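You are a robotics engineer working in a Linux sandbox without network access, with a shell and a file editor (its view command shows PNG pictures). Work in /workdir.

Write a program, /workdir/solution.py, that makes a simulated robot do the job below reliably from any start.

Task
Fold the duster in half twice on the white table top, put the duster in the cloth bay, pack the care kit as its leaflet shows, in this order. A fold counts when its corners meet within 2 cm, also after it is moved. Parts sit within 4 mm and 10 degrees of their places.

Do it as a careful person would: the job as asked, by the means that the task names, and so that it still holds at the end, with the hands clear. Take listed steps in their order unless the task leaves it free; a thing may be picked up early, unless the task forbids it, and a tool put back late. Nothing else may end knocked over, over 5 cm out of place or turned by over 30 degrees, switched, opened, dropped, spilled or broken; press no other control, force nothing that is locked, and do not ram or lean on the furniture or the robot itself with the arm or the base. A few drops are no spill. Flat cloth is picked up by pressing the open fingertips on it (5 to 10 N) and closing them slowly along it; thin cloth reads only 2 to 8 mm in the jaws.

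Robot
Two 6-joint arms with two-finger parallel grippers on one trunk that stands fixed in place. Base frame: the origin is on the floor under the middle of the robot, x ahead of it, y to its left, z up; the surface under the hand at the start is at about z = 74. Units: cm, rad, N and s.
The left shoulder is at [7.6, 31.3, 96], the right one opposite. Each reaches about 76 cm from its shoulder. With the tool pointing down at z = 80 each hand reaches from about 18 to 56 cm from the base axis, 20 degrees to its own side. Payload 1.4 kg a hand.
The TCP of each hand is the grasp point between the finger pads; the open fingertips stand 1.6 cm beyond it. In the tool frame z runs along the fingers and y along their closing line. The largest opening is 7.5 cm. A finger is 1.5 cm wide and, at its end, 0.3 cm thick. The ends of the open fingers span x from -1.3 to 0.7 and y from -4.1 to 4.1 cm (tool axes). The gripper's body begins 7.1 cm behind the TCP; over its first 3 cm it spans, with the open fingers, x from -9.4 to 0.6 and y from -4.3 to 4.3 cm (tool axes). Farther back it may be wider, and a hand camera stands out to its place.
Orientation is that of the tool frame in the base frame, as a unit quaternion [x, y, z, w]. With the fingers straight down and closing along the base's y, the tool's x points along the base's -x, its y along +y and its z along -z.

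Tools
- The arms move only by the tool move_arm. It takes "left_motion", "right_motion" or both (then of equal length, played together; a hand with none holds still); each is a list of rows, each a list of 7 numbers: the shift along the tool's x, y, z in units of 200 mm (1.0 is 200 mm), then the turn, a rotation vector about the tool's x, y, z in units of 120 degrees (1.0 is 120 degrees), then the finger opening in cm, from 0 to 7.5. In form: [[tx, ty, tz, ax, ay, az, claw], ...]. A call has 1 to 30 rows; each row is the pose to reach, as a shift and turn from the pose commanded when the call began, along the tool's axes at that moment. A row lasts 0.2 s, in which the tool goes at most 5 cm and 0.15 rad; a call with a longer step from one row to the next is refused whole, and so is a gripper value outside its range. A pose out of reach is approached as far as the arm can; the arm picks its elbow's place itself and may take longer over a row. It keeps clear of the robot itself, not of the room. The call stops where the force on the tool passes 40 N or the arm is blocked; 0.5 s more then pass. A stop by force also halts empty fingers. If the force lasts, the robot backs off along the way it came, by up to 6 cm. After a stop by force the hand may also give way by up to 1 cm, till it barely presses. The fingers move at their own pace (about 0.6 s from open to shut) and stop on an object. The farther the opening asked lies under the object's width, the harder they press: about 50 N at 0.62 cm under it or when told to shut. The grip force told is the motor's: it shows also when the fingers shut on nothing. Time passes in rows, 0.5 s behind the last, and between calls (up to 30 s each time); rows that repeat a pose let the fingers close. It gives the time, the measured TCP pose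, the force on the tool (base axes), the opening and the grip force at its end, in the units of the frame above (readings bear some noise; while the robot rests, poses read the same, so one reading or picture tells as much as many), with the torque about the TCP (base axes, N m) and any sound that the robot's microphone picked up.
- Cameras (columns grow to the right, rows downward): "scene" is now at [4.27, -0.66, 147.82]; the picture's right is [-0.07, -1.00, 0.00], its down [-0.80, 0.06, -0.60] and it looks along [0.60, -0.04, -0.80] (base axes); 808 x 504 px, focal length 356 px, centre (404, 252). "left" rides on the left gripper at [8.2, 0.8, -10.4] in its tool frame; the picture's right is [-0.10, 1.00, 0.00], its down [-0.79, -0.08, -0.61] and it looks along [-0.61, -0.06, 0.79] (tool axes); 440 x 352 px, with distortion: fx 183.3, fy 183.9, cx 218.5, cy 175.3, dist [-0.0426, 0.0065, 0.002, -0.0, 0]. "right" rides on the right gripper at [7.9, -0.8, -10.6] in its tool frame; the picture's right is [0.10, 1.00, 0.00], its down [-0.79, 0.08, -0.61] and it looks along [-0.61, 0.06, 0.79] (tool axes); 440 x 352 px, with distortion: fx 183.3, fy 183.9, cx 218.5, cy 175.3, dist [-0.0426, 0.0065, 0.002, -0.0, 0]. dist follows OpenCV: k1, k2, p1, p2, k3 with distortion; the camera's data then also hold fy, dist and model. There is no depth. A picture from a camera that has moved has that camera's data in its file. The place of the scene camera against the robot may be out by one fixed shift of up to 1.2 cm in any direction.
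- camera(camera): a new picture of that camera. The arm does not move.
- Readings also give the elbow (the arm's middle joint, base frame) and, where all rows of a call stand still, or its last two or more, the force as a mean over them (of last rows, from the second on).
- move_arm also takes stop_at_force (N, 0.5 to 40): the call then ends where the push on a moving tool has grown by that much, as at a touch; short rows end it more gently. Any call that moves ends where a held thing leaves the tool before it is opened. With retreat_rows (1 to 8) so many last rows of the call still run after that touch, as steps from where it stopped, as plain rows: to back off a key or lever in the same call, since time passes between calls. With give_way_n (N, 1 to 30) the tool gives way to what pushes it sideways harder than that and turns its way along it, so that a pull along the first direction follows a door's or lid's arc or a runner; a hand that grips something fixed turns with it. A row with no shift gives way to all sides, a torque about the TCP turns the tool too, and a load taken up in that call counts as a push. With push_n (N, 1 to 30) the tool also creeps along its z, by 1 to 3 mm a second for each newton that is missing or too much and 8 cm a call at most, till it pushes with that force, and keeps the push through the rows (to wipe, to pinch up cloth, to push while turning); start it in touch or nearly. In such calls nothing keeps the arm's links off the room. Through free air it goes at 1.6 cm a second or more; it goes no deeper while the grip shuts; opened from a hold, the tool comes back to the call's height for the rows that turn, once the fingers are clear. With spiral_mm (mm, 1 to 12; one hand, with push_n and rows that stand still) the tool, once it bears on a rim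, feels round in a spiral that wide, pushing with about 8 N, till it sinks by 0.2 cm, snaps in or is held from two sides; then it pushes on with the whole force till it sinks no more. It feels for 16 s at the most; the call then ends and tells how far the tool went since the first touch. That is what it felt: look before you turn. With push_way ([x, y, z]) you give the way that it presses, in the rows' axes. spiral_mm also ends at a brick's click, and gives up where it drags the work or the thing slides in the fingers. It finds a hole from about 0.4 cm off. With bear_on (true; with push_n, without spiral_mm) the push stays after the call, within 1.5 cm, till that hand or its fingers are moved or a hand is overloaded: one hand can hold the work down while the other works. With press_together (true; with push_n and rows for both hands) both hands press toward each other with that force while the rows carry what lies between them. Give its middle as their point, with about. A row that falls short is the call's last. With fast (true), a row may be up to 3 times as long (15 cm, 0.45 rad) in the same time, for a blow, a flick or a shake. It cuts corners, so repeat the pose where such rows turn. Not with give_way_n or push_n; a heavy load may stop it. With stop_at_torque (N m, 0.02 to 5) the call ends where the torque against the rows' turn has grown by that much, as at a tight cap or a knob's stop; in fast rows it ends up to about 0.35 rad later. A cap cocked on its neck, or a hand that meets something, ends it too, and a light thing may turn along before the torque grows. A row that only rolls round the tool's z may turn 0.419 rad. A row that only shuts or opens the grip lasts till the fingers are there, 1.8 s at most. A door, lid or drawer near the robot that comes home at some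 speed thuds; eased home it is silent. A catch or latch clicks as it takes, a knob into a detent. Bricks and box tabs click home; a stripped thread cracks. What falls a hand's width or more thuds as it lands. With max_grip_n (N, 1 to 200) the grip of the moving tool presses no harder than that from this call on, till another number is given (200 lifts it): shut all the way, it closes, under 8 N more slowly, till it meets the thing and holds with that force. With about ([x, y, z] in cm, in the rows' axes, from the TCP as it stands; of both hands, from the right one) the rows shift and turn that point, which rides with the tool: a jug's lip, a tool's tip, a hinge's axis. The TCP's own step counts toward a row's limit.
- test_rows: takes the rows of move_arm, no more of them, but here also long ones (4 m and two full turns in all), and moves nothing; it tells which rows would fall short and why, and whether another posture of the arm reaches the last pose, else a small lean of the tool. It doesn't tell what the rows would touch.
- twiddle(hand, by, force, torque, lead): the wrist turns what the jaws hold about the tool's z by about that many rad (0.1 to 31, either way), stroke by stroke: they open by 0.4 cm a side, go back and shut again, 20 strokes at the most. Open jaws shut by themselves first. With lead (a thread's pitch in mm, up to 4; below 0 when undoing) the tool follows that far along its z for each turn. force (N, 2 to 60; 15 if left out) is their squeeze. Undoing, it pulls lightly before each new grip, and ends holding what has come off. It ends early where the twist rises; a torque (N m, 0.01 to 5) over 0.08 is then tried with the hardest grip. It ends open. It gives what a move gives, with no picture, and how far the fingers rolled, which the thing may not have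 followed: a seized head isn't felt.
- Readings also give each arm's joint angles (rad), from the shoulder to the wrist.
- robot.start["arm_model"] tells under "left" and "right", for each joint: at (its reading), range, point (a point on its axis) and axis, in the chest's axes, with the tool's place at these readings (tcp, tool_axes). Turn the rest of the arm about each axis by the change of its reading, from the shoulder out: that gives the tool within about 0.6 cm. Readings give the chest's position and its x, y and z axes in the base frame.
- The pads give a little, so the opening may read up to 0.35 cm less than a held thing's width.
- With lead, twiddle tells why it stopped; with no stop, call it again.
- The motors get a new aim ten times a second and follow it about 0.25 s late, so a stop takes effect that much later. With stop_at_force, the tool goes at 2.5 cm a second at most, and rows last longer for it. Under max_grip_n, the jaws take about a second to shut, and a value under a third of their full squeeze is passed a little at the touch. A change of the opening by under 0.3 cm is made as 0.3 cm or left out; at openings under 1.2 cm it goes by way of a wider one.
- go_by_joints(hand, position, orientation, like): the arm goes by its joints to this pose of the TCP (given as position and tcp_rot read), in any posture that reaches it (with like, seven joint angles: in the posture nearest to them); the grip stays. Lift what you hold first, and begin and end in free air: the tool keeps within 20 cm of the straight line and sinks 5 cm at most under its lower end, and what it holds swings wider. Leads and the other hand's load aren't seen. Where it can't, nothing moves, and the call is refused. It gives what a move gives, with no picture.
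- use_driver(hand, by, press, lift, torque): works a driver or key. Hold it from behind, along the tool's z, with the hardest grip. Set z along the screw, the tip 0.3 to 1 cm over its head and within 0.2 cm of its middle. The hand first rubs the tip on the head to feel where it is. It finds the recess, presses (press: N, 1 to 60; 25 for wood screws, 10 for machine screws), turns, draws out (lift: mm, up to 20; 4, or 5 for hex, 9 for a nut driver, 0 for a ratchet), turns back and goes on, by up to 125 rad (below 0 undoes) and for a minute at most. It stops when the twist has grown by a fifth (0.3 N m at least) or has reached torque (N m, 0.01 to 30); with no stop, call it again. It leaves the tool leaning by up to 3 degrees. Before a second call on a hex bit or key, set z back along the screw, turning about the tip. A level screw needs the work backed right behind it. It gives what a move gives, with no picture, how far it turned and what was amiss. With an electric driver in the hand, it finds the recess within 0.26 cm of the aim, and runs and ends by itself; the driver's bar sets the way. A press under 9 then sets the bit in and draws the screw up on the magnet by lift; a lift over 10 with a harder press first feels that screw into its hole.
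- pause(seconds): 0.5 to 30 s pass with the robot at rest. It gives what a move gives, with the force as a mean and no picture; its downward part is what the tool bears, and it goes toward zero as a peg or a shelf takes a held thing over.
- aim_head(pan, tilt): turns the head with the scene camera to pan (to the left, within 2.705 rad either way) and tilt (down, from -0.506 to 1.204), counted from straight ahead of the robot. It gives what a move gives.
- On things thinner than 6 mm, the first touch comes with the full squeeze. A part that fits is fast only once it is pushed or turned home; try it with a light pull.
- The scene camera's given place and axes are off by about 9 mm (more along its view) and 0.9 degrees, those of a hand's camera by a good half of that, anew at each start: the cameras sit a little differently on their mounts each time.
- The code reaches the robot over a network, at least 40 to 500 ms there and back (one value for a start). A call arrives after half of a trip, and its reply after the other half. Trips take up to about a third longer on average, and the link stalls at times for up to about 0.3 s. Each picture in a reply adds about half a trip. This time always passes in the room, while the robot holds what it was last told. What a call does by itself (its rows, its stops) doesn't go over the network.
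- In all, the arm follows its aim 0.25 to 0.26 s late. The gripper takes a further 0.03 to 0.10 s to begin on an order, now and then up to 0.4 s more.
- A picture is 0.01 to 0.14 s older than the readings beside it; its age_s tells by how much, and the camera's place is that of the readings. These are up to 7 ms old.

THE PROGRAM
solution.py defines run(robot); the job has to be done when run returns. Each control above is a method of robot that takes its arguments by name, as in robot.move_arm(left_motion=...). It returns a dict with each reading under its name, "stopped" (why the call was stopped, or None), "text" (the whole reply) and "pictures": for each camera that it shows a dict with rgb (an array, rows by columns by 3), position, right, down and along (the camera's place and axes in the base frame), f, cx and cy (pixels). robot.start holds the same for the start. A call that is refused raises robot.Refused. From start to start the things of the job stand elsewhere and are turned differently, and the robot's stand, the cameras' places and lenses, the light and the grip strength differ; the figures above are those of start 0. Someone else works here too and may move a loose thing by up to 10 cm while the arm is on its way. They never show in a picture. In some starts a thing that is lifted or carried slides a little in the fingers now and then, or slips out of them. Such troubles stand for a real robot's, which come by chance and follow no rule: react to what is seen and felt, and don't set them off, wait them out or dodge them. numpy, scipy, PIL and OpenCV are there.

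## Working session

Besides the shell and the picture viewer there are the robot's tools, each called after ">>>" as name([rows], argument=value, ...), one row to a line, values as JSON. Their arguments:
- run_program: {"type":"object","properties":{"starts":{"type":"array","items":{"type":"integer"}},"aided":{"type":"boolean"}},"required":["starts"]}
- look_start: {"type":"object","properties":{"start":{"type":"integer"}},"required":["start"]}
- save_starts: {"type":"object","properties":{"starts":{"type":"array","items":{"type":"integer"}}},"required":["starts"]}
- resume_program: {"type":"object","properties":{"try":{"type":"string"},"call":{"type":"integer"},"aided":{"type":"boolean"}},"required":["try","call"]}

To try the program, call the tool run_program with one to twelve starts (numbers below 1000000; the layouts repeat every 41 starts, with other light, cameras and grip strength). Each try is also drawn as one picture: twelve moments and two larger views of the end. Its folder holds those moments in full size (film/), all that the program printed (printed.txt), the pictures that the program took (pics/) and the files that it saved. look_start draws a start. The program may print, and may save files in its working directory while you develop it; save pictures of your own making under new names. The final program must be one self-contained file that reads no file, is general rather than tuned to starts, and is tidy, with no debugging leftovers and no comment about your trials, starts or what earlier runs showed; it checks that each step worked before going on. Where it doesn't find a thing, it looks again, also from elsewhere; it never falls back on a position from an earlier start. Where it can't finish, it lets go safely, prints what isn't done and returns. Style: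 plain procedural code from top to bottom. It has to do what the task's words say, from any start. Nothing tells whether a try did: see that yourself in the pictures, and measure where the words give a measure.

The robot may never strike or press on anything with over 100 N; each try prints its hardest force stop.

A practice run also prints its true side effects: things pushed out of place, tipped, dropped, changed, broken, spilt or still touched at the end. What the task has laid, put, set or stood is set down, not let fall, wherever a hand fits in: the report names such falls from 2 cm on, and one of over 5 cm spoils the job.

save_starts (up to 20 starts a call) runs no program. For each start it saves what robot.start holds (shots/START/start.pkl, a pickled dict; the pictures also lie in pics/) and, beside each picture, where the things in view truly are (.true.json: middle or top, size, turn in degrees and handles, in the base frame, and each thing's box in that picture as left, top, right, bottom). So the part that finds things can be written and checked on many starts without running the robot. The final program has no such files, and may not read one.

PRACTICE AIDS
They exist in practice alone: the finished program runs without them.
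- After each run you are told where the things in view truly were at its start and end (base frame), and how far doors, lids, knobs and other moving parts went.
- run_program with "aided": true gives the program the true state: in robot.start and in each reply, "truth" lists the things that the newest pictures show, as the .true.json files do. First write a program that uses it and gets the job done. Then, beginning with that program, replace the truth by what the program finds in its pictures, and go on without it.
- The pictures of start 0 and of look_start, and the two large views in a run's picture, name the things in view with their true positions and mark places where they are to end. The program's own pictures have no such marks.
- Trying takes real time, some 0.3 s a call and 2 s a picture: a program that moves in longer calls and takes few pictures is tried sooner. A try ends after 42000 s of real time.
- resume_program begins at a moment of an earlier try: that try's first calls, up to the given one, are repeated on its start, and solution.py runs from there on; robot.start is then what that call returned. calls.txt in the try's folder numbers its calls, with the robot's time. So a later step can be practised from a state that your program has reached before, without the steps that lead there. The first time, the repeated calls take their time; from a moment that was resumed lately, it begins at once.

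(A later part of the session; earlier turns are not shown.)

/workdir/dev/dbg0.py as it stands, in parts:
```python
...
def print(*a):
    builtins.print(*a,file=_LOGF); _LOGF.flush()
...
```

View /tmp/m.png

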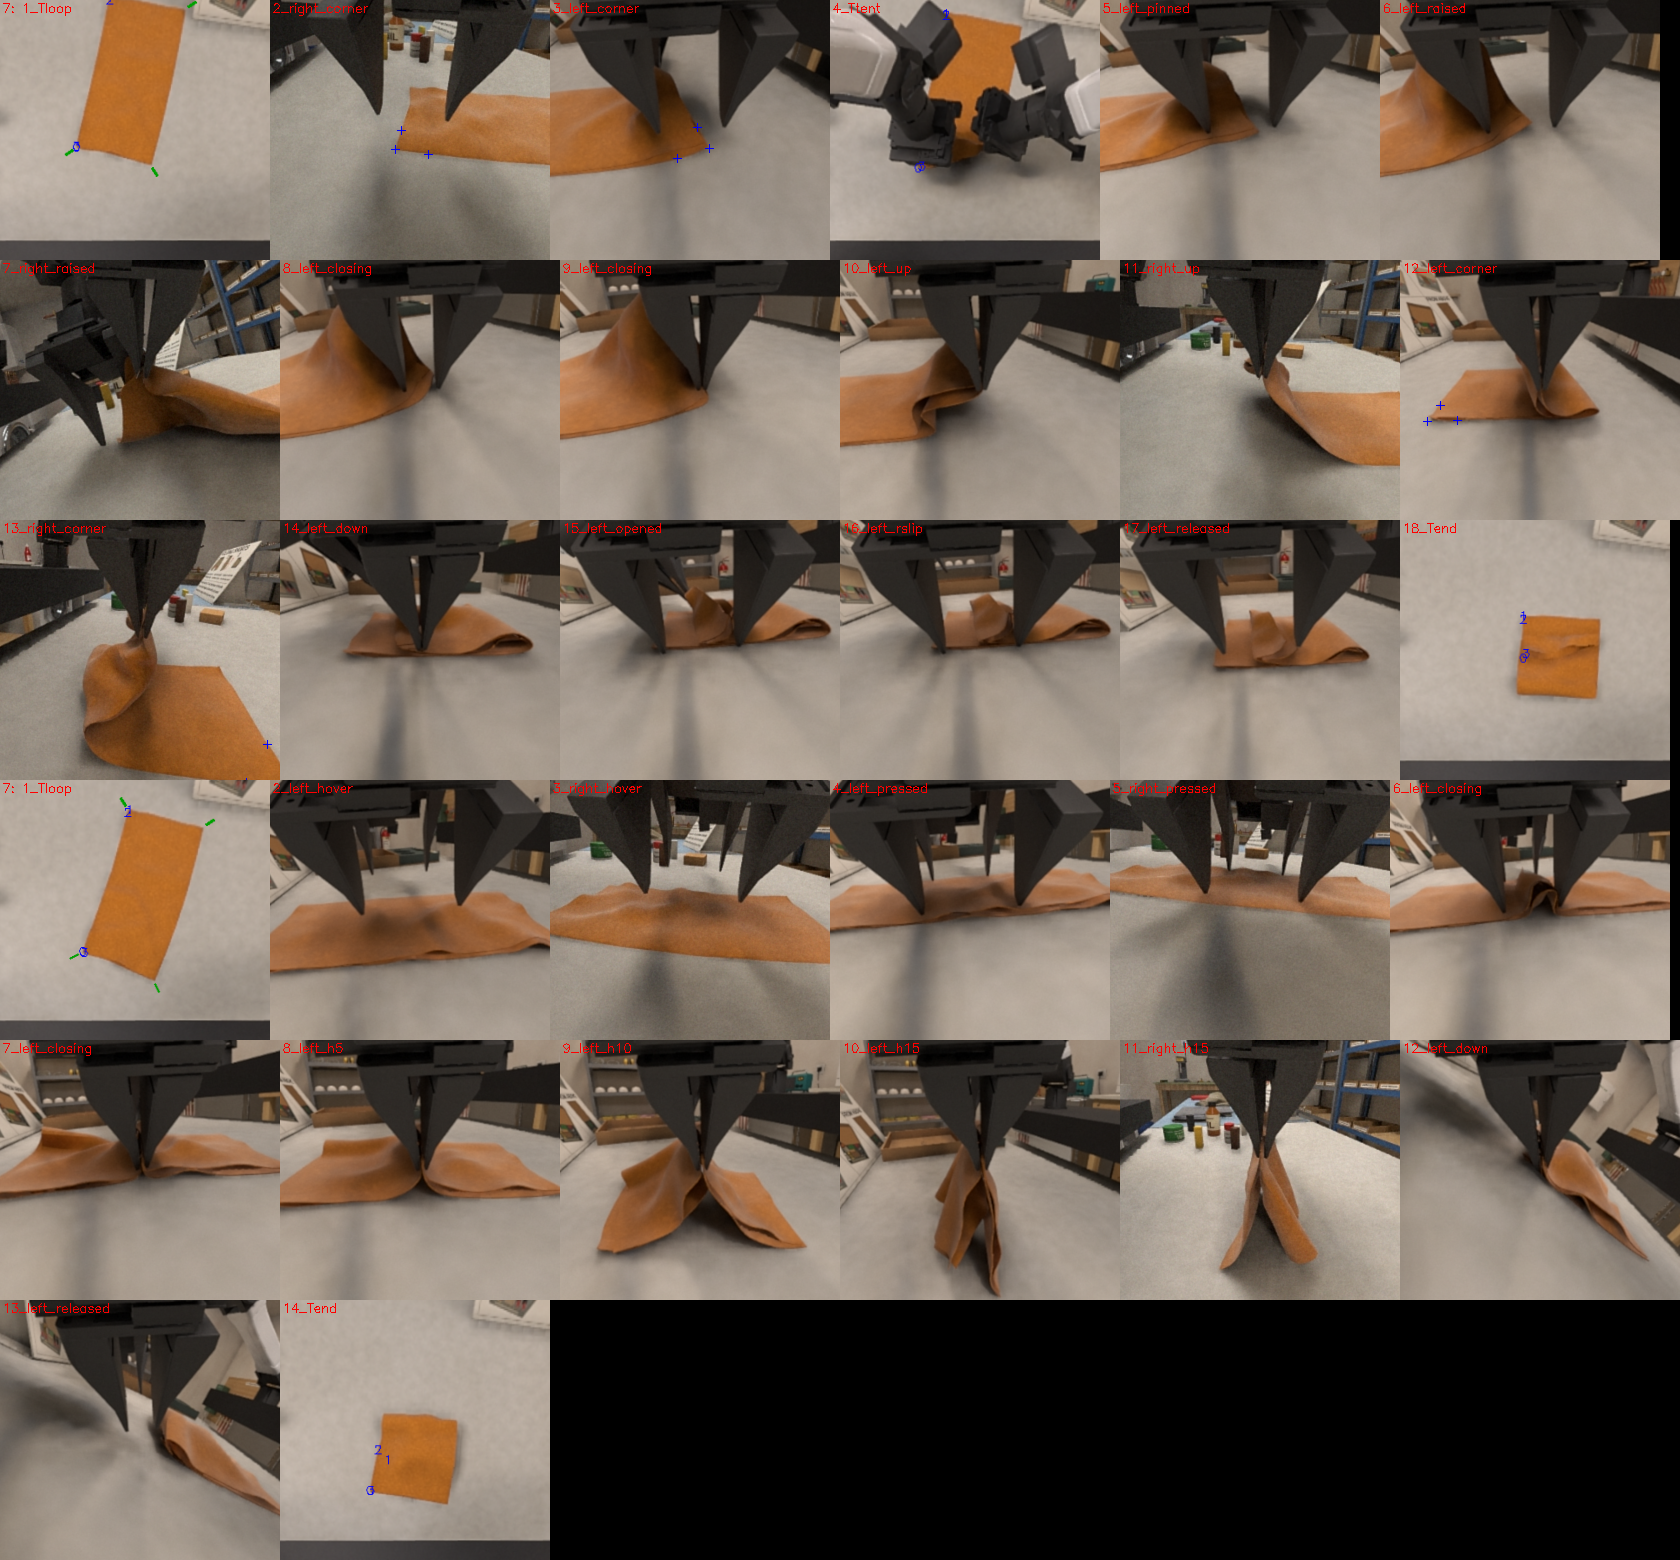

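```bash
cd /workdir/dev; python3 - <<'E'
import re
s=open('e_cloth_v10.py').read()
for n in ('turn_strip','second_fold','far_corners','closing','iron','drag','slide_strip'):
    m=re.search(r'^def %s\(.*?(?=^def |^# ---|\Z)'%n,s,re.S|re.M)
    if m: print(m.group(0))
print(re.findall(r'^def (\w+)',s,re.M))
E
sed -n 1,400p a_core.py | grep -n "def " ; cat dbg3.py
```

```text
def turn_strip(outline):
    """Presses both hands on the duster that is folded once and turns it on the table till it points ahead."""
    middle, first, _, _ = rectangle_of(outline)
    goal, frames = S["zone"] + [17, -1], []
    for share in np.linspace(0, 1, 20):
        angle, centre = first * (1 - share), middle + share * (goal - middle)
        frames.append({hand: (*holding(hand, centre - side * 9 * heading(angle), 0.5, rot([-0.3 * side * math.cos(angle), 0, 0])
                                       @ tool(angle + 0.455 - 0.925 * side)), 0) for hand, side in SIDE.items()})
    rub(frames, 4)



def second_fold(outline):
    """Folds the strip into a square: scoops up its near end, draws the strip into reach, and lays that end on the far
    one by the hands' cameras."""
    middle, angle, length, width = rectangle_of(outline)
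    holds = edge_holds(end_corners(middle - heading(angle) * length / 2, -heading(angle), width), SAFE_INSET, False)
    if not all(holds.values()):
        raise LostHold
    holds = take_up(holds, layers=2)
    span, here = norm(between_hands()) + TAUT / 2, (tip_of("left") + tip_of("right"))[:2] / 2
    carry_cloth(facing(here, heading(angle), span, [(-3.5, 6)]), 2.0)
    if any([left_behind(hand, hold["corner"]) for hand, hold in holds.items()]):
        print("SCOOP", gap("left"), gap("right"), "missed", tr())  # DEV
        carry_cloth({hand: [raised(hold["pose"], up) for up in (2.5, 0.7)] for hand, hold in holds.items()}, 1.5)
        let_go(*SIDE, wide=5.0)
        raise LostHold
    print("SCOOP", gap("left"), gap("right"), norm(between_hands()), tr())  # DEV
    end = np.array([max(43.0, S["table"][0] - 18), S["zone"][1]])
    carry_cloth(facing(here, heading(angle), span, [(-4, 13)]), 2.0)
    carry_cloth(facing(end, heading(0), span, [(7, 21)] + FOLDING), 1.5)
    far = far_corners(end, width, CLOTH_Z + 0.2)
    print("far", far, layers(heading(0)))  # DEV
    if not all(far.values()):
        raise LostHold
    ahead = -left_of(unit(far["left"]["tip"] - far["right"]["tip"]))
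    end = far["left"]["tip"] - left_of(ahead) * (span / 2 + SAFE_INSET) + 0.4 * ahead
    lay_on(end, ahead, span, 1.3)
    S["folds"], S["open corner"] = 2, angle_of(ahead) + math.pi / 4
    samples2(end, ahead, width)  # DEV
    withdraw(["right"])
    mark("laid")  # DEV
    tip = far["left"]["tip"]
    smooth("left", tip, ahead, -1.5 * left_of(ahead))
    smooth("left", tip, left_of(ahead), -1.5 * ahead)
    smooth("left", tip, heading(S["open corner"]), 0.0)



def far_corners(end, width, z):
    """By hand, the corners of the end that lies on the table, as the hands' cameras show them."""
    return {hand: corner_in(look(hand), corner, 4.0, z) for hand, corner in end_corners(end, heading(0), width).items()}



def closing(hand, inward, openings):
    """The hand's poses while its fingers close, the one on the inward side keeping its place."""
    p, R = S["aim"][hand]
    inner = R[:, 1] * np.sign(R[:2, 1] @ inward) / 2 * S.get("share", 0)
    return [(p + inner * (openings[0] - now) - UP * 0.04 * (k + 1), R, float(now)) for k, now in enumerate(openings)]



['cloth_mask', 'cloth_outline', 'area_of', 'see_cloth', 'line_of', 'leg_of', 'corner_at', 'corners_of', 'corner_in', 'rectangle_of', 'openness', 'has_cloth', 'tip_of', 'between_hands', 'holding', 'pitch_for', 'facing', 'abreast', 'in_caddy_frame', 'level_at', 'cloth_obstacles', 'pinching', 'hold_at', 'corner_hold', 'fit_together', 'approach', 'press', 'give_of', 'bear_evenly', 'closing', 'pinch', 'aimed', 'hovering', 'take_up', 'carry_cloth', 'let_go', 'withdraw', 'trailing_way', 'lay_aside', 'hanging_stations', 'lay_out', 'edge_holds', 'by_edge', 'turn_out', 'by_corner', 'end_hold', 'by_ends', 'by_point', 'ways_to_spread', 'spread_more', 'end_corners', 'far_corners', 'slip_off', 'lay_on', 'rub', 'smooth', 'first_fold',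 'unfold', 'turn_strip', 'left_behind', 'second_fold', 'diagonal_of', 'stow', 'corner_view', 'is_strip', 'is_square', 'is_in_bay', 'choose_zone', 'in_zone', 'note_duster', 'clear_zone']
37:def rot(v):
41:def rotvec(m):
45:def norm(v):
49:def unit(v):
54:def wrap(angle, period=2 * math.pi):
58:def at(xy, z):
62:def heading(angle):
66:def angle_of(v):
70:def left_of(v):
74:def chain(a, b):
78:def inverse(a):
82:def raised(pose, height):
86:def turned(pose, angle):
90:def nudged(pose, change):
94:def robust_fit(errors, x, spread, scales):
110:def tool(yaw=0.0, pitch=0.0, roll=0.0):
115:def bearing(hand, p):
119:def wrist_axes(angles):
123:def wrist_angles(hand, p, R):
132:def wrist_pose(hand, p, angles):
138:def joints_for(hand, p, R):
149:def pose_for(hand, q):
158:def true_pose(hand, read):
164:def motor_joints(hand, p, R):
169:def margin(hand, p, R, joints=slice(6)):
177:def note(reply):
186:def resync(*hands):
192:def other_hand(hand):
196:def gap(hand):
200:def row_of(step, opening):
204:def play(frames, **options):
227:def rows_through(frames, step=4.6):
243:def reachable_pose(hand, p, angles):
252:def frames_along(ways, step=4.0):
272:def travel(ways, step=4.0, **options):
276:def accepted(ways):
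284:def has_room(hand, pose, spare=0.7):
290:def with_room(hand, pose):
296:def straight(hand, p, R=None, step=3.0, rest=0, **options):
302:def set_grip(hands, openings, **options):
306:def park(*hands):
321:def regain_posture(hand, pose):
335:def camera_of(shot):
343:def raw_picture(name):
349:def calibrated(cam):
358:def picture(name):
362:def distort(xy, k):
370:def project(cam, points):
375:def sights(cam, pixels):
384:def on_plane(cam, pixels, z):
390:def sample(image, pixels, outside=None):

def top(tag='',cam=None,outline=None,k=6,c=None,pts=()):
    cam=cam or picture('scene'); _N[0]+=1
    c=c if c is not None else S['zone']+[14,0]
    x1,y1=c[0]+24,c[1]+25
    X,Y=np.meshgrid(x1-np.arange(48*k)/k,y1-np.arange(50*k)/k,indexing='ij')
    im=sample(cam['rgb'],project(cam,np.stack([X,Y,0*X+74.2],-1)))[:,:,::-1].copy()
    px=lambda q:(int((y1-q[1])*k),int((x1-q[0])*k))
    t=S['truth'].get('duster'); off=gauge()
    if t:
        for i,q in enumerate(t['own_corners']):
            u=px(np.array(q[:2])+off); cv2.putText(im,str(i),(u[0]-4,u[1]+4),0,0.45,(255,0,0),1)
    if outline is not None:
        for q in corners_of(outline):
            if q['flaw']<1.5: cv2.line(im,px(q['tip']-q['inward']*2.5),px(q['tip']-q['inward']*1),(0,160,0) if q['flaw']<1 else (0,0,255),2)
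    for q in pts: cv2.drawMarker(im,px(q),(0,160,0),cv2.MARKER_CROSS,9,1)
    cv2.imwrite(f's{_N[0]:03d}_T{tag}.png',im)
    print('top',_N[0],tag,tr(),'area',outline is not None and round(area_of(outline)), dists())
    return cam
def gauge():
    t=S['truth'].get('care kit caddy')
    if t and 'gauge' not in S: S['gauge']=S['caddy'][0][:2]-t['centre'][:2]
    return S.get('gauge',np.zeros(2))
def dists():
    if not tr(): return
    C=np.array(tr()[0]); return [round(norm(C[i]-C[j]),1) for i,j in((0,1),(1,2),(2,3),(3,0),(0,2),(1,3))]
def near_corner(p):
    if not tr(): return
    E=np.array(tr()[0])[:,:2]+gauge()-p; i=int(np.linalg.norm(E,axis=1).argmin()); return i,E[i].round(1)
def resume(robot,run,tag):
    begin(robot); keepers={k:S[k] for k in('robot','last')}
    S.update(pickle.load(open(f'/workdir/runs/{run}/state_{tag}.pkl','rb'))); S.update(keepers); note(robot.start)
def mark(tag):
    note(S['robot'].pause(seconds=0.5)); dump(tag); print('MARK',tag)
def watch(hand, tag):
    keep(look(hand), hand + '_' + tag.replace(' ', '')); print(tag, tr(), dists(), gap(hand), 'tip', tip_of(hand))
def pairs(ahead):
    if not tr(): return
    C=np.array(tr()[0]); A=np.array([[*ahead,0],[*left_of(ahead),0],[0,0,1]]); m=C.mean(0); m[2]=74
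    return 'in frame', ((C-m)@A.T).round(1).tolist()
def variant():
    import os
    for k in range(1000):
        try: os.mkdir(f'/tmp/variant/{k}'); return k
        except FileExistsError: pass
def set_layers(outline):
    if not tr(): return
    C=np.array(tr()[0]); o=np.argsort(C[:,0]); far,near=list(o[2:]),list(o[:2])
    mate={f:next((n for n in near if (n-f)%2),near[0]) for f in far}
    far.sort(key=lambda f:C[f,2]+C[mate[f],2])
    S['layers']=[far[0],far[1],mate[far[1]],mate[far[0]]]
def layers(ahead):
    if not tr() or 'layers' not in S: return
    S['truth']={t['name']:t for t in S['last'].get('truth',[])} if S['last'].get('truth') and 0 else S['truth']
    C=np.array(tr()[0])[S['layers']]; A=np.array([[*ahead,0],[*left_of(ahead),0],[0,0,1]])
    return ' '.join('(%.1f %.1f %.1f)'%tuple(v) for v in ((C-C[0])@A.T)[1:])+' max %.1f'%max(dists())
def sample_view(view,tag,ahead):
    _N[0]+=1
    pickle.dump(dict(view={k:view[k] for k in('pose','f','c','dist','rgb','name','gap','tool')},truth=tr(),gauge=gauge(),
        S={k:v for k,v in S.items() if k in('fix','own gripper','caddy','table','parts','layers','open corner','zone','far')}),open(f'v{_N[0]:03d}_{tag}.pkl','wb'))
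    keep(view,tag); print(tag.upper(),layers(ahead))
def strip_err(ahead):
    if not tr(): return
    C=np.array(tr()[0]); A=np.array([[*ahead,0],[*left_of(ahead),0],[0,0,1]]); Q=(C-C.mean(0))@A.T
    o=np.argsort(-Q[:,1]); out=[]
    for pair in (o[:2],o[2:]):
        b,t=sorted(pair,key=lambda i:C[i,2]); out.append('(%.1f %.1f %.1f)'%tuple(Q[t]-Q[b]))
    return ' '.join(out)
def side_view(hand,corner,ahead,yaw,pitch,tag):
    S['grip'][hand]=OPEN
    R=tool(yaw,pitch); cam=R@np.array([8.0,0,-12.1])
    ok=travel({hand:[holding(hand,corner+heading(yaw)*(1.5),2.6,R)]})
    view=look(hand); S['far']=(corner,ahead); sample_view(view,tag,ahead)
def samples1(end,ahead):
    S.pop('layers',None); S['ahead']=ahead
    watch('left','released'); watch('right','released'); print('FOLDED',strip_err(ahead))
def samples2(end,ahead,width):
    S['ahead']=ahead
    watch('left','released'); print('RELEASED',layers(ahead))
def ironed(hand,tip,outward):
    play([{hand:(S['aim'][hand][0]-at(outward*3.0,0),S['aim'][hand][1],OPEN)}]*4)
    view=look(hand); S['far']=(tip,outward); sample_view(view,('one' if S['folds']==1 else 'two')+hand,S['ahead'])
    print('IRONED',hand,strip_err(S['ahead']) if S['folds']==1 else layers(S['ahead']), 'moved', near_corner(tip))
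```

```bash
cd /workdir/dev; sed -n '/^def tool/,/^def picture/p' a_core.py; cat dbg2.py; cat mock.py | head -90; cat t10.py
```

```text
def tool(yaw=0.0, pitch=0.0, roll=0.0):
    """Fingers down, then leaning towards the heading yaw by pitch; they close across that heading."""
    return rot([0, 0, yaw]) @ rot([0, -pitch, 0]) @ rot([roll, 0, 0]) @ FINGERS_DOWN


def bearing(hand, p):
    return angle_of(np.asarray(p, float)[:2] - BASE[hand][:2])


def wrist_axes(angles):
    return rot([0, angles[0] - math.pi, 0]) @ rot([angles[1], 0, 0]) @ FINGERS_DOWN @ rot([0, 0, angles[2]])


def wrist_angles(hand, p, R):
    local = rot([0, 0, -bearing(hand, p + R @ WRIST_IN_TOOL)]) @ R
    z = local[:, 2]
    link = unit([z[0], 0, z[2]])
    x = np.array([link[2], 0, -link[0]])
    return np.array([math.atan2(link[0], link[2]) % (2 * math.pi), math.asin(np.clip(z[1], -1, 1)),
                     math.atan2(np.cross(x, local[:, 0]) @ z, x @ local[:, 0])])


def wrist_pose(hand, p, angles):
    local = wrist_axes(angles)
    across = -(local @ WRIST_IN_TOOL)[1] / max(norm((p - BASE[hand])[:2]), 1e-6)
    return rot([0, 0, bearing(hand, p) - math.asin(np.clip(across, -1, 1))]) @ local


def joints_for(hand, p, R):
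    w = p + R @ WRIST_IN_TOOL - BASE[hand]
    aim, side, roll = wrist_angles(hand, p, R)
    out = norm(w[:2]) - WRIST_LINK * math.sin(aim) - SHOULDER_OUT
    high = w[2] - WRIST_LINK * math.cos(aim)
    bend = math.acos(np.clip((out ** 2 + high ** 2 - UPPER ** 2 - FORE ** 2) / (2 * UPPER * FORE), -1, 1))
    shoulder = math.atan2(out, high) - math.atan2(FORE * math.sin(bend), UPPER + FORE * math.cos(bend))
    elbow = bend + FORE_BEND
    return np.array([angle_of(w), shoulder, elbow, wrap(aim - shoulder - elbow), side, roll])


def pose_for(hand, q):
    links = ((UPPER, q[1]), (FORE, q[1] + q[2] - FORE_BEND), (WRIST_LINK, q[1] + q[2] + q[3]))
    wrist = [SHOULDER_OUT + sum(size * math.sin(a) for size, a in links), 0,
             sum(size * math.cos(a) for size, a in links)]
    turn = rot([0, 0, q[0]])
    R = turn @ wrist_axes([q[1] + q[2] + q[3], q[4], q[5]])
    return BASE[hand] + turn @ wrist - R @ WRIST_IN_TOOL, R


def true_pose(hand, read):
    """Where the tool really is when the motors read this pose."""
    fix = S["fix"][hand]
    return chain(chain(fix["base"], pose_for(hand, joints_for(hand, *read) + fix["joints"])), fix["tool"])


def motor_joints(hand, p, R):
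    fix = S["fix"][hand]
    return joints_for(hand, *chain(chain(inverse(fix["base"]), (p, R)), inverse(fix["tool"]))) - fix["joints"]


def margin(hand, p, R, joints=slice(6)):
    """How far the nearest joint is from its limit at this pose; below zero it is out of reach."""
    q = motor_joints(hand, p, R)
    return float(np.minimum(q - LOW, HIGH - q)[joints].min())


# ---------------------------------------------------------------- moving

def note(reply):
    S["last"] = reply
    for hand in SIDE:
        S["read"][hand] = (np.array(reply[hand + "_position"], float),
                           Rotation.from_quat(reply[hand + "_tcp_rot"]).as_matrix())
        S["pose"][hand] = true_pose(hand, S["read"][hand])
    return reply


def resync(*hands):
    """Takes the pose that a hand has reached as the one commanded."""
    for hand in hands:
        S["sent"][hand], S["aim"][hand] = S["read"][hand], S["pose"][hand]


def other_hand(hand):
    return "left" if hand == "right" else "right"


def gap(hand):
    return S["last"][hand + "_finger_gap"]


def row_of(step, opening):
    return [float(v) for v in (*step[0] / 20, *rotvec(step[1]) / math.radians(120), opening)]


def play(frames, **options):
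    """Runs rows given as {hand: (position, axes, opening)}; tells whether all of them ran in full."""
    frames = rows_through(frames, 14.0 if options.get("fast") else 4.6)
    for first in range(0, len(frames), 30):
        chunk = frames[first:first + 30]
        motions, sent = {}, {}
        for hand in chunk[0]:
            motions[hand + "_motion"] = []
            for p, R, opening in (frame[hand] for frame in chunk):
                sent[hand] = pose_for(hand, motor_joints(hand, p, R))
                motions[hand + "_motion"].append(row_of(chain(inverse(S["sent"][hand]), sent[hand]), opening))
        reply = note(S["robot"].move_arm(**motions, **options))
        whole = not reply["stopped"] and "hand out of reach" not in reply["text"]
        for hand, (p, R, opening) in chunk[-1].items():
            S["grip"][hand], S["sent"][hand], S["aim"][hand] = opening, sent[hand], (p, R)
            if not whole or "push_n" in options or norm(p - S["pose"][hand][0]) > 6:
                resync(hand)
        if not whole:
            print("   PLAY", reply["stopped"], [l for l in reply["text"].split("\n") if "out of reach" in l])  # DEV
            return False
    return True


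def rows_through(frames, step=4.6):
    """Fills in rows between frames so that no hand passes the limits of a row."""
    last = {hand: S["aim"][hand] for hand in frames[0]}
    rows = []
    for frame in frames:
        turns = {hand: rotvec(last[hand][1].T @ frame[hand][1]) for hand in frame}
        count = max(1, *(math.ceil(max(norm(frame[hand][0] - last[hand][0]) / step, norm(turns[hand]) / 0.135))
                         for hand in frame))
        for share in np.arange(1, count + 1) / count:
            rows.append({hand: (last[hand][0] + (p - last[hand][0]) * share,
                                last[hand][1] @ rot(turns[hand] * share), opening)
                         for hand, (p, _, opening) in frame.items()})
        last = {hand: frame[hand][:2] for hand in frame}
    return rows


def reachable_pose(hand, p, angles):
    """The pose with these wrist angles, the fingers leaning outwards as much as the reach needs."""
    for lean in np.arange(0, 1.5, 0.015):
        R = wrist_pose(hand, p, angles - [lean, 0, 0])
        if margin(hand, p, R, slice(1, 4)) > 0.04:
            return R
    return wrist_pose(hand, p, angles)


def frames_along(ways, step=4.0):
    """Frames that take each hand through its list of (position, axes); the hands pass their way points together."""
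    last = {hand: (S["aim"][hand][0], wrist_angles(hand, *S["aim"][hand])) for hand in ways}
    frames = []
    for goals in zip(*ways.values()):
        goals = {hand: (p, wrist_angles(hand, p, R)) for hand, (p, R) in zip(ways, goals)}
        count = max(1, *(math.ceil(max(norm(p - last[hand][0]) / step, np.abs(a - last[hand][1]).max() / 0.115))
                         for hand, (p, a) in goals.items()))
        for share in np.arange(1, count + 1) / count:
            frame = {}
            for hand, (p, angles) in goals.items():
                p0, angles0 = last[hand]
                between = p0 + (p - p0) * share
                frame[hand] = (between, reachable_pose(hand, between, angles0 + (angles - angles0) * share),
                               S["grip"][hand])
            frames.append(frame)
        last = goals
    return frames


def travel(ways, step=4.0, **options):
    return play(frames_along(ways, step), **options)


def accepted(ways):
    """Asks the robot whether the hands could take their ways, from the second pose on, without meeting the robot itself."""
    motions = {hand + "_motion": [row_of(chain(inverse(S["sent"][hand]), pose_for(hand, motor_joints(hand, *pose))),
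                                         S["grip"][hand]) for pose in way] for hand, way in ways.items()}
    short = " ".join(re.findall(r"fall short: row ([\d, ]+)", S["robot"].test_rows(**motions)["text"]))
    return all(row == "1" for row in re.findall(r"\d+", short))


def has_room(hand, pose, spare=0.7):
    """Whether the hand keeps clear of the robot's own body at this pose, with some room to spare."""
    p, R = pose
    return p[0] > 33 or p[2] > 98 and abs(p[1]) > 50 or accepted({hand: [(p + [10, 0, 8], R), (p + [0, 0, 3], R), (p - [spare, 0, 0], R)]})


def with_room(hand, pose):
    """The same pose, moved as far ahead as it takes to clear the robot's own body."""
    return next(moved for moved in ((pose[0] + [ahead, 0, 0], pose[1]) for ahead in range(0, 32, 2))
                if has_room(hand, moved))


def straight(hand, p, R=None, step=3.0, rest=0, **options):
    """Moves in a straight line without changing the lean for the sake of reach."""
    frame = {hand: (np.asarray(p, float), S["aim"][hand][1] if R is None else R, S["grip"][hand])}
    return play(rows_through([frame], step) + [frame] * rest, **options)


def set_grip(hands, openings, **options):
    return play([{hand: (*S["aim"][hand], opening) for hand in hands} for opening in openings], **options)


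def park(*hands):
    """Lifts the hands and takes them to the sides, out of the scene camera's way."""
    ways = {}
    for hand in hands:
        p, R = S["aim"][hand]
        rest = (np.array([22.0, 52.0 * SIDE[hand], 100.0]), tool(0.9 * SIDE[hand], 0.1))
        if norm(p - rest[0]) > 3:
            up = with_room(hand, (at(p, max(p[2], 94.0)), R))
            ways[hand] = [up, (np.array([max(up[0][0], 30.0), up[0][1], up[0][2]]), R) if abs(p[1]) < 44 else up, rest]
    if ways and not travel(ways):
        for hand, way in ways.items():
            if not travel({hand: [(S["aim"][hand][0] + [6, 0, 3], S["aim"][hand][1]), way[-1]]}):
                regain_posture(hand, way[-1])


def regain_posture(hand, pose):
    """Takes an arm that is stuck, as with its elbow bent the wrong way, to this pose by its joints."""
    q = motor_joints(hand, *pose)
    p, R = pose_for(hand, q)
    try:
        note(S["robot"].go_by_joints(hand=hand, position=p.tolist(), like=np.insert(q, 2, 0.0).tolist(),
                                     orientation=Rotation.from_matrix(R).as_quat().tolist()))
    except S["robot"].Refused as refusal:
        print("The arm cannot be moved by its joints:", refusal)
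    resync(hand)


# ---------------------------------------------------------------- cameras

def camera_of(shot):
    axes = np.array([shot["right"], shot["down"], shot["along"]], float).T
    return {"pose": (np.array(shot["position"], float), Rotation.from_matrix(axes).as_matrix()),
            "f": np.array([shot["f"], shot.get("fy", shot["f"])], float),
            "c": np.array([shot["cx"], shot["cy"]], float),
            "dist": np.array(shot.get("dist", np.zeros(5)), float), "rgb": np.asarray(shot["rgb"], np.uint8)}


def raw_picture(name):
    reply = S["robot"].camera(camera=name)
    S["truth"] = {t["name"]: t for t in reply.get("truth", [])}  # DEV
    return dict(camera_of(reply["pictures"][name]), name=name, gap=gap(name) if name in SIDE else None)


def calibrated(cam):
    """The same picture with the camera's true pose; of a hand's camera also with the tool's pose at that moment."""
    fix = S["fix"][cam["name"]]
    if cam["name"] == "scene":
        return dict(cam, pose=nudged(cam["pose"], fix))
    held_at = true_pose(cam["name"], chain(cam["pose"], inverse(fix["told mount"])))
    return dict(cam, pose=chain(held_at, fix["mount"]), tool=held_at)


def picture(name):


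import pickle, builtins
_LOGF=open('log.txt','w')
def print(*a):
    builtins.print('%6.1f'%S.get('last',{}).get('time',0),*a,file=_LOGF); _LOGF.flush()
np.set_printoptions(suppress=True,precision=2,linewidth=200)
d=math.radians
_N=[0]
TN={'pot':'touch up pot','tin':'green beeswax tin','bottle':'worktop oil bottle','cork':'cork block',**{c:c+' filler stick' for c in ("black", "brown", "yellow", "white")}}
def tr():
    t=S.get('truth',{}).get('duster')
    return t and (t['own_corners'],t['lies_open'],t['top_z'])
def keep(cam,tag,pts=(),shapes=(),k=1):
    _N[0]+=1
    im=cv2.resize(cam['rgb'][:,:,::-1],None,fx=k,fy=k,interpolation=cv2.INTER_CUBIC).copy()
    for p in pts:
        u=(project(cam,p)+.5)*k-.5; cv2.drawMarker(im,(int(round(u[0])),int(round(u[1]))),(255,0,0),cv2.MARKER_CROSS,9,1)
    for sh,pose in shapes:
        _,px,_,ok=edges_seen(sh,cam,pose[0][None],pose[1])
        for u in (px[ok]+.5)*k-.5: cv2.circle(im,(int(round(u[0])),int(round(u[1]))),0,(255,255,0),-1)
    cv2.imwrite(f's{_N[0]:03d}_{tag}.png',im if cam['name']=='scene' else im[::-1,::-1])
def snap(name='scene',tag=''):
    c=picture(name); keep(c,name+tag); print('snap',_N[0],name,tag,tr()); return c
def st(h,tag=''):
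    l=S['last']; print(tag,h,'p',S['pose'][h][0],'aim',S['aim'][h][0],'F',l[h+'_ft_force'],'T',l[h+'_wrist_torque'],'gap',l[h+'_finger_gap'],l[h+'_gripper_force'],l['stopped'])
def top(tag='',cam=None,pts=(),k=7,c=None):
    cam=cam or picture('scene'); _N[0]+=1
    c=c if c is not None else S['zone']['middle']
    x1,y1=c[0]+25,c[1]+25
    X,Y=np.meshgrid(x1-np.arange(50*k)/k,y1-np.arange(50*k)/k,indexing='ij')
    im=sample(cam['rgb'],project(cam,np.stack([X,Y,0*X+74.2],-1)))[:,:,::-1].copy()
    t=S['truth'].get('duster')
    if t:
        for i,q in enumerate(t['own_corners']): cv2.putText(im,str(i),(int((y1-q[1])*k)-4,int((x1-q[0])*k)+4),0,0.5,(255,0,0),1)
    for q in pts: cv2.drawMarker(im,(int((y1-q[1])*k),int((x1-q[0])*k)),(0,160,0),cv2.MARKER_CROSS,9,1)
    cv2.imwrite(f's{_N[0]:03d}_{tag}.png',im)
    print('top',_N[0],tag,tr())
    return cam
def dist():
    if not tr(): return
    C=np.array(tr()[0]); print('   dist',[round(norm(C[i]-C[j]),1) for i,j in((0,1),(1,2),(2,3),(3,0),(0,2),(1,3))])
def dump(tag):
    pickle.dump({k:v for k,v in S.items() if k not in('robot','last')},open(f'state_{tag}.pkl','wb'))
"""Ideal arms without cloth, to run code paths offline. usage: from mock import *; M=load(run,tag)"""
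import os,pickle,glob,importlib.util,numpy as np,math,sys
from scipy.spatial.transform import Rotation
def load(run,tag):
    os.makedirs('/tmp/mock',exist_ok=True); os.chdir('/tmp/mock')
    spec=importlib.util.spec_from_file_location('sol','/workdir/solution.py'); M=importlib.util.module_from_spec(spec); spec.loader.exec_module(M)
    import builtins; M.print=builtins.print
    S=M.S; S.update(pickle.load(open(f'/workdir/runs/{run}/state_{tag}.pkl','rb')))
    class Robot:
        class Refused(Exception): pass
        def __init__(s): s.pose=dict(S['sent']); s.gap={h:7.5 for h in M.SIDE}; s.t=0; s.low=9
        def reply(s,text=''):
            r={'time':s.t,'stopped':None,'text':text}
            for h,(p,R) in s.pose.items():
                r.update({h+'_position':p,h+'_tcp_rot':Rotation.from_matrix(R).as_quat(),h+'_finger_gap':max(s.gap[h],0.2),h+'_ft_force':[0,0,7.],h+'_wrist_torque':[0,0,0.],h+'_gripper_force':0})
            return r
        def move_arm(s,**k):
            for h in M.SIDE:
                rows=k.get(h+'_motion')
                if not rows: continue
                assert len(rows)<=30
                p0=s.pose[h]; last=p0
                for i,r in enumerate(rows):
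                    p=M.chain(p0,(np.array(r[:3])*20,M.rot(np.array(r[3:6])*math.radians(120))))
                    assert M.norm(p[0]-last[0])<=(15 if k.get('fast') else 5) and M.norm(M.rotvec(last[1].T@p[1]))<=0.15,(h,i,M.norm(p[0]-last[0]),M.norm(M.rotvec(last[1].T@p[1])))
                    q=M.joints_for(h,*p); m=np.minimum(q-M.LOW,M.HIGH-q)
                    if m.min()<0: print('LIMIT',h,p[0].round(1),m.round(2),[f.name for f in __import__('traceback').extract_stack()][-6:-2])
                    last=p
                s.pose[h]=last; s.gap[h]=rows[-1][6]; n=len(rows)
            s.t+=0.2*n+0.8
            return s.reply()
        def test_rows(s,**k): return s.reply()
        def pause(s,seconds): return s.reply()
    S['robot']=Robot(); M.note(S['robot'].reply())
    V={h:pickle.load(open(glob.glob(f'/workdir/runs/081_start19/v*_one{h}.pkl')[0],'rb'))['view'] for h in M.SIDE}
    def picture(name):
        if name=='scene': return dict(V['left'],name='scene')
        return dict(V[name],pose=M.chain(S['pose'][name],S['fix'][name]['mount']),tool=S['pose'][name],gap=M.gap(name))
    M.picture=picture
    M.corner_in=lambda view,corner,reach,z=0:dict(corner,blunt=False)
    return M
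def outline_of(M,middle,angle,length,width):
    c=np.array([[1,1],[-1,1],[-1,-1],[1,-1],[1,1]])*[length/2,width/2]@M.rot([0,0,angle])[:2,:2].T+middle
    return np.vstack([np.linspace(a,b,round(M.norm(b-a)/0.25),endpoint=False) for a,b in zip(c,c[1:])])
from mock import *
for table in ([51,-12],[66,3],[46,-17],[66,-17]):
    M=load('081_start19','edge12'); S=M.S; S['last step']=''
    S['caddy']=(S['caddy'][0]+M.at(np.array(table)-S['table'],0),S['caddy'][1]); S['table']=np.array(table,float); S['parts']={}; M.choose_zone()
    M.print=lambda *a:None
    print('table',table)
    o=outline_of(M,S['zone']+[17,0],0,29,29); M.spread_more(o,0); print('fold1',S['folds'],S['robot'].t); M.withdraw()
    c=np.array([max(42.5,S['zone'][0]+14.5)-7,S['zone'][1]])
    M.square_up(*M.second_fold(outline_of(M,c,1.57,29,14.5))); print('fold2',S['robot'].t); M.withdraw()
    o=outline_of(M,c+[0,7.2],0,14.6,14.5); M.packet_views(o)
    M.stow(o); print('stow',S['robot'].t); M.withdraw()
```

```bash
cd /workdir/dev; python3 - <<'E'
import re
s=open('e_cloth_v10.py').read()
for n in ('rub','smooth','left_behind'):
    m=re.search(r'^def %s\(.*?(?=^def |^# ---|\Z)'%n,s,re.S|re.M)
    if m: print(m.group(0))
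E
cd ..; grep -h -E "SCOOP|RELEASED|IRONED.*max|PACKET|^ *[0-9.]+ far " runs/08[12]_*/log.txt runs/079_*/log.txt | cut -c1-200 | grep -v "'tip'"; grep -n "pause" runs/128_start14/calls.txt; tail -3 runs/128_start14/calls.txt
```

```text
def rub(frames, force):
    """Sets the fingers down on the duster, runs the frames with them pressed on it, and lifts them."""
    S["grip"].update({hand: frames[0][hand][2] for hand in SIDE})
    approach({hand: raised(frames[0][hand], 4.0) for hand in SIDE})
    if play(rows_through([{hand: (p + UP * up, R, opening) for hand, (p, R, opening) in frames[0].items()}
                          for up in (1.5, 0.3, 0.3)], 2.0)):
        press([{hand: (p - at(give_of(hand, (p, R)), 0) * min(k / 4, 1), R, opening) for hand, (p, R, opening) in frame.items()}
               for k, frame in enumerate(frames[:1] * 5 + frames + frames[-1:] * 2)], force)
    for hand in SIDE: st(hand, "rubbed"); print("   off", tip_of(hand) - placed(TIP, frames[-1][hand]))  # DEV
    travel({hand: [raised(S["aim"][hand], 3.0)] for hand in SIDE}, 2.0)



def smooth(hand, corner, way, aside):
    """One fingertip pins the duster down short of this corner, the other one sweeps this way out over it."""
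    spot = corner - 6.3 * way + aside
    pose = pinching(hand, spot + way, [bearing(hand, spot) + wrap(angle_of(way) + math.pi / 2 - bearing(hand, spot), math.pi)], 0.1)
    if pose is None:
        return
    R = rot(at(-left_of(way) * S.get("bias", 0.06), 0)) @ pose[1]
    outwards = R[:, 1] * np.sign(R[:2, 1] @ way)
    p = at(spot, S["felt table"][hand] + 0.5) - R @ TIP
    S["grip"][hand] = 0.6
    approach({hand: raised((p, R), 3.0)})
    if play(rows_through([{hand: (p + UP * up, R, 0.6)} for up in (1.2, 0.3, 0.3)], 2.0)):
        openings = [0.6] * 5 + list(np.arange(1.0, 7.6, 0.5)) + [OPEN] * 2
        press([{hand: (p - at(give_of(hand, (p, R)), 0) * min(k / 6, 0.6) + outwards * (opening - 0.6) / 2, R, float(opening))}
               for k, opening in enumerate(openings)], 3)
        st(hand, "smoothed"); print("   pin off", tip_of(hand) - outwards * 3.45 - placed(TIP, (p, R)))  # DEV
    travel({hand: [raised(S["aim"][hand], 4.0)]}, 2.0)
    watch(hand, "smoothed"); print("SMOOTHED", way, layers(S["ahead"]) if S["folds"] == 2 else strip_err(S["ahead"]))  # DEV



def left_behind(hand, corner):
    """Whether the hand's camera still shows cloth on the table where this corner lay."""
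    view, outward = look(hand), -heading(angle_of(corner["inward"]) + SIDE[hand] * math.pi / 4)
    steps = grid((-0.5, 1.0), (1.5, 4.0), 0.5)
    spots = corner["tip"] + steps @ [outward, left_of(outward) * SIDE[hand]]
    pixels = project(view, np.column_stack([spots, np.full(len(spots), CLOTH_Z)]))
    covered = sample(np.float32(cloth_mask(view, True)), pixels, 0).sum() / (sample(view["free"], pixels, 0).sum() + 1)
    S["far"] = (corner["tip"], outward); sample_view(view, "got" + hand, heading(0)); print("BEHIND", hand, "%.2f" % covered)  # DEV
    return covered > 0.3



 574.5 SCOOP 0.17 0.21 10.10836391981502 ([[28.9, 1.9, 74.1], [57.5, 1.4, 74.3], [57.6, 1.5, 74.6], [32.2, -0.1, 77.8]], 0.47, 78.5)
 589.3 RELEASED (0.8 0.1 0.7) (-4.7 -3.8 2.7) (-9.6 -10.5 1.2) max 14.9
 602.5 IRONED left (0.7 -0.1 0.6) (-12.1 -5.5 2.2) (-18.4 -6.1 0.1) max 20.0 moved (1, array([ 2.8, -2. ]))
 547.7 SCOOP 0.3 0.33 9.556095902471363 ([[35.4, 4.5, 81.0], [56.7, -2.3, 74.1], [56.7, -2.0, 74.2], [35.1, 4.0, 81.7]], 0.41, 81.7)
 565.4 RELEASED (-0.1 0.2 0.1) (-0.4 -0.8 0.2) (-3.5 -1.0 2.0) max 4.1
 581.4 IRONED left (-0.0 0.2 0.1) (0.0 -0.2 0.3) (-1.8 1.1 0.2) max 2.2 moved (1, array([0.7, 0.1]))
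 583.5 IRONED right (-0.0 0.2 0.1) (0.0 -0.2 0.3) (-1.8 1.1 0.2) max 2.2 moved (1, array([0.7, 0.1]))
 605.9 PACKET (0.0 0.2 0.1) (-0.0 -0.2 0.3) (-1.6 1.3 0.2) max 2.2
 471.3 SCOOP 0.15 0.25 10.92420192397955 ([[54.4, -1.1, 74.1], [55.1, -3.5, 74.1], [27.5, 2.6, 75.5], [33.3, 4.2, 79.4]], 0.42, 81.9)
 486.5 RELEASED (1.2 -3.5 0.1) (-7.6 -7.2 0.4) (0.3 -4.0 2.1) max 10.5
 500.5 IRONED left (-0.1 -3.6 0.1) (-9.5 -4.4 0.3) (-0.6 -4.0 1.8) max 10.5 moved (2, array([-0.7,  1.4]))
 502.1 IRONED right (-0.1 -3.6 0.1) (-9.5 -4.4 0.3) (-0.6 -4.0 1.8) max 10.5 moved (2, array([-0.7,  1.4]))
 650.9 SCOOP 0.21 0.22 missed ([[58.1, -2.8, 74.6], [58.1, -5.3, 74.1], [30.5, 3.5, 74.1], [36.1, 2.5, 81.0]], 0.44, 81.6)
 698.8 SCOOP 0.27 0.28 7.0429376513593756 ([[55.6, -0.6, 74.6], [55.8, -3.0, 74.1], [34.4, 2.8, 79.1], [34.6, 2.9, 82.2]], 0.4, 82.2)
 713.6 RELEASED (-0.7 2.3 0.5) (-1.1 0.1 0.3) (-3.4 -0.1 3.7) max 5.0
 727.6 IRONED left (-0.7 2.3 0.4) (-1.0 0.5 0.2) (-2.7 1.8 2.2) max 3.8 moved (2, array([4.8, 6.4]))
 729.1 IRONED right (-0.7 2.3 0.4) (-1.0 0.5 0.2) (-2.7 1.8 2.2) max 3.8 moved (2, array([4.8, 6.4]))
 748.7 PACKET (-0.5 2.4 0.4) (-0.9 0.5 0.2) (-2.6 1.9 2.2) max 3.8
 792.4 SCOOP 0.24 0.16 10.149049769653002 ([[56.3, -1.4, 74.6], [57.1, -3.5, 74.1], [34.3, 4.2, 80.8], [34.1, 3.4, 81.2]], 0.42, 81.9)
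 809.2 RELEASED (-2.1 1.2 0.1) (-0.9 -1.4 1.4) (-2.0 -1.0 0.6) max 3.1
 818.3 IRONED left (-2.1 1.1 0.1) (-0.9 -1.5 1.3) (-2.0 -1.0 0.7) max 3.1 moved (0, array([-1.4, -0.5]))
 820.2 IRONED right (-2.1 1.1 0.1) (-0.9 -1.5 1.3) (-2.0 -1.0 0.7) max 3.1 moved (0, array([-1.4, -0.5]))
 840.2 PACKET (-1.6 1.8 0.1) (-1.4 -1.1 1.3) (-2.2 -0.2 0.7) max 3.1
 538.8 SCOOP 0.17 0.23 10.30306808438415 ([[34.1, 3.9, 80.5], [55.6, -2.4, 74.9], [55.2, -2.3, 74.8], [33.4, 1.8, 81.9]], 0.41, 81.9)
 553.8 RELEASED (0.5 0.1 0.6) (-0.0 -2.0 0.9) (2.3 -2.1 0.1) max 3.1
 568.0 IRONED left (0.5 -0.1 0.6) (-0.9 -1.7 0.8) (1.3 -2.3 0.1) max 2.6 moved (0, array([6.1, 4.1]))
 569.6 IRONED right (0.5 -0.1 0.6) (-0.9 -1.7 0.8) (1.3 -2.3 0.1) max 2.6 moved (0, array([6.1, 4.1]))
 589.4 PACKET (0.5 -0.1 0.6) (-0.8 -1.7 0.8) (1.4 -2.2 0.1) max 2.6
6:6 8.8 s pause
10:10 12.8 s pause
14:14 17.3 s pause
18:18 20.4 s pause
22:22 24.0 s pause
26:26 27.1 s pause
30:30 31.4 s pause
34:34 35.6 s pause
222:222 325.6 s pause
228:228 327.4 s pause
274:274 409.2 s pause
313:313 467.5 s pause
358:358 532.8 s pause
356 531.4 s move_arm
357 531.5 s camera
358 532.8 s pause
```

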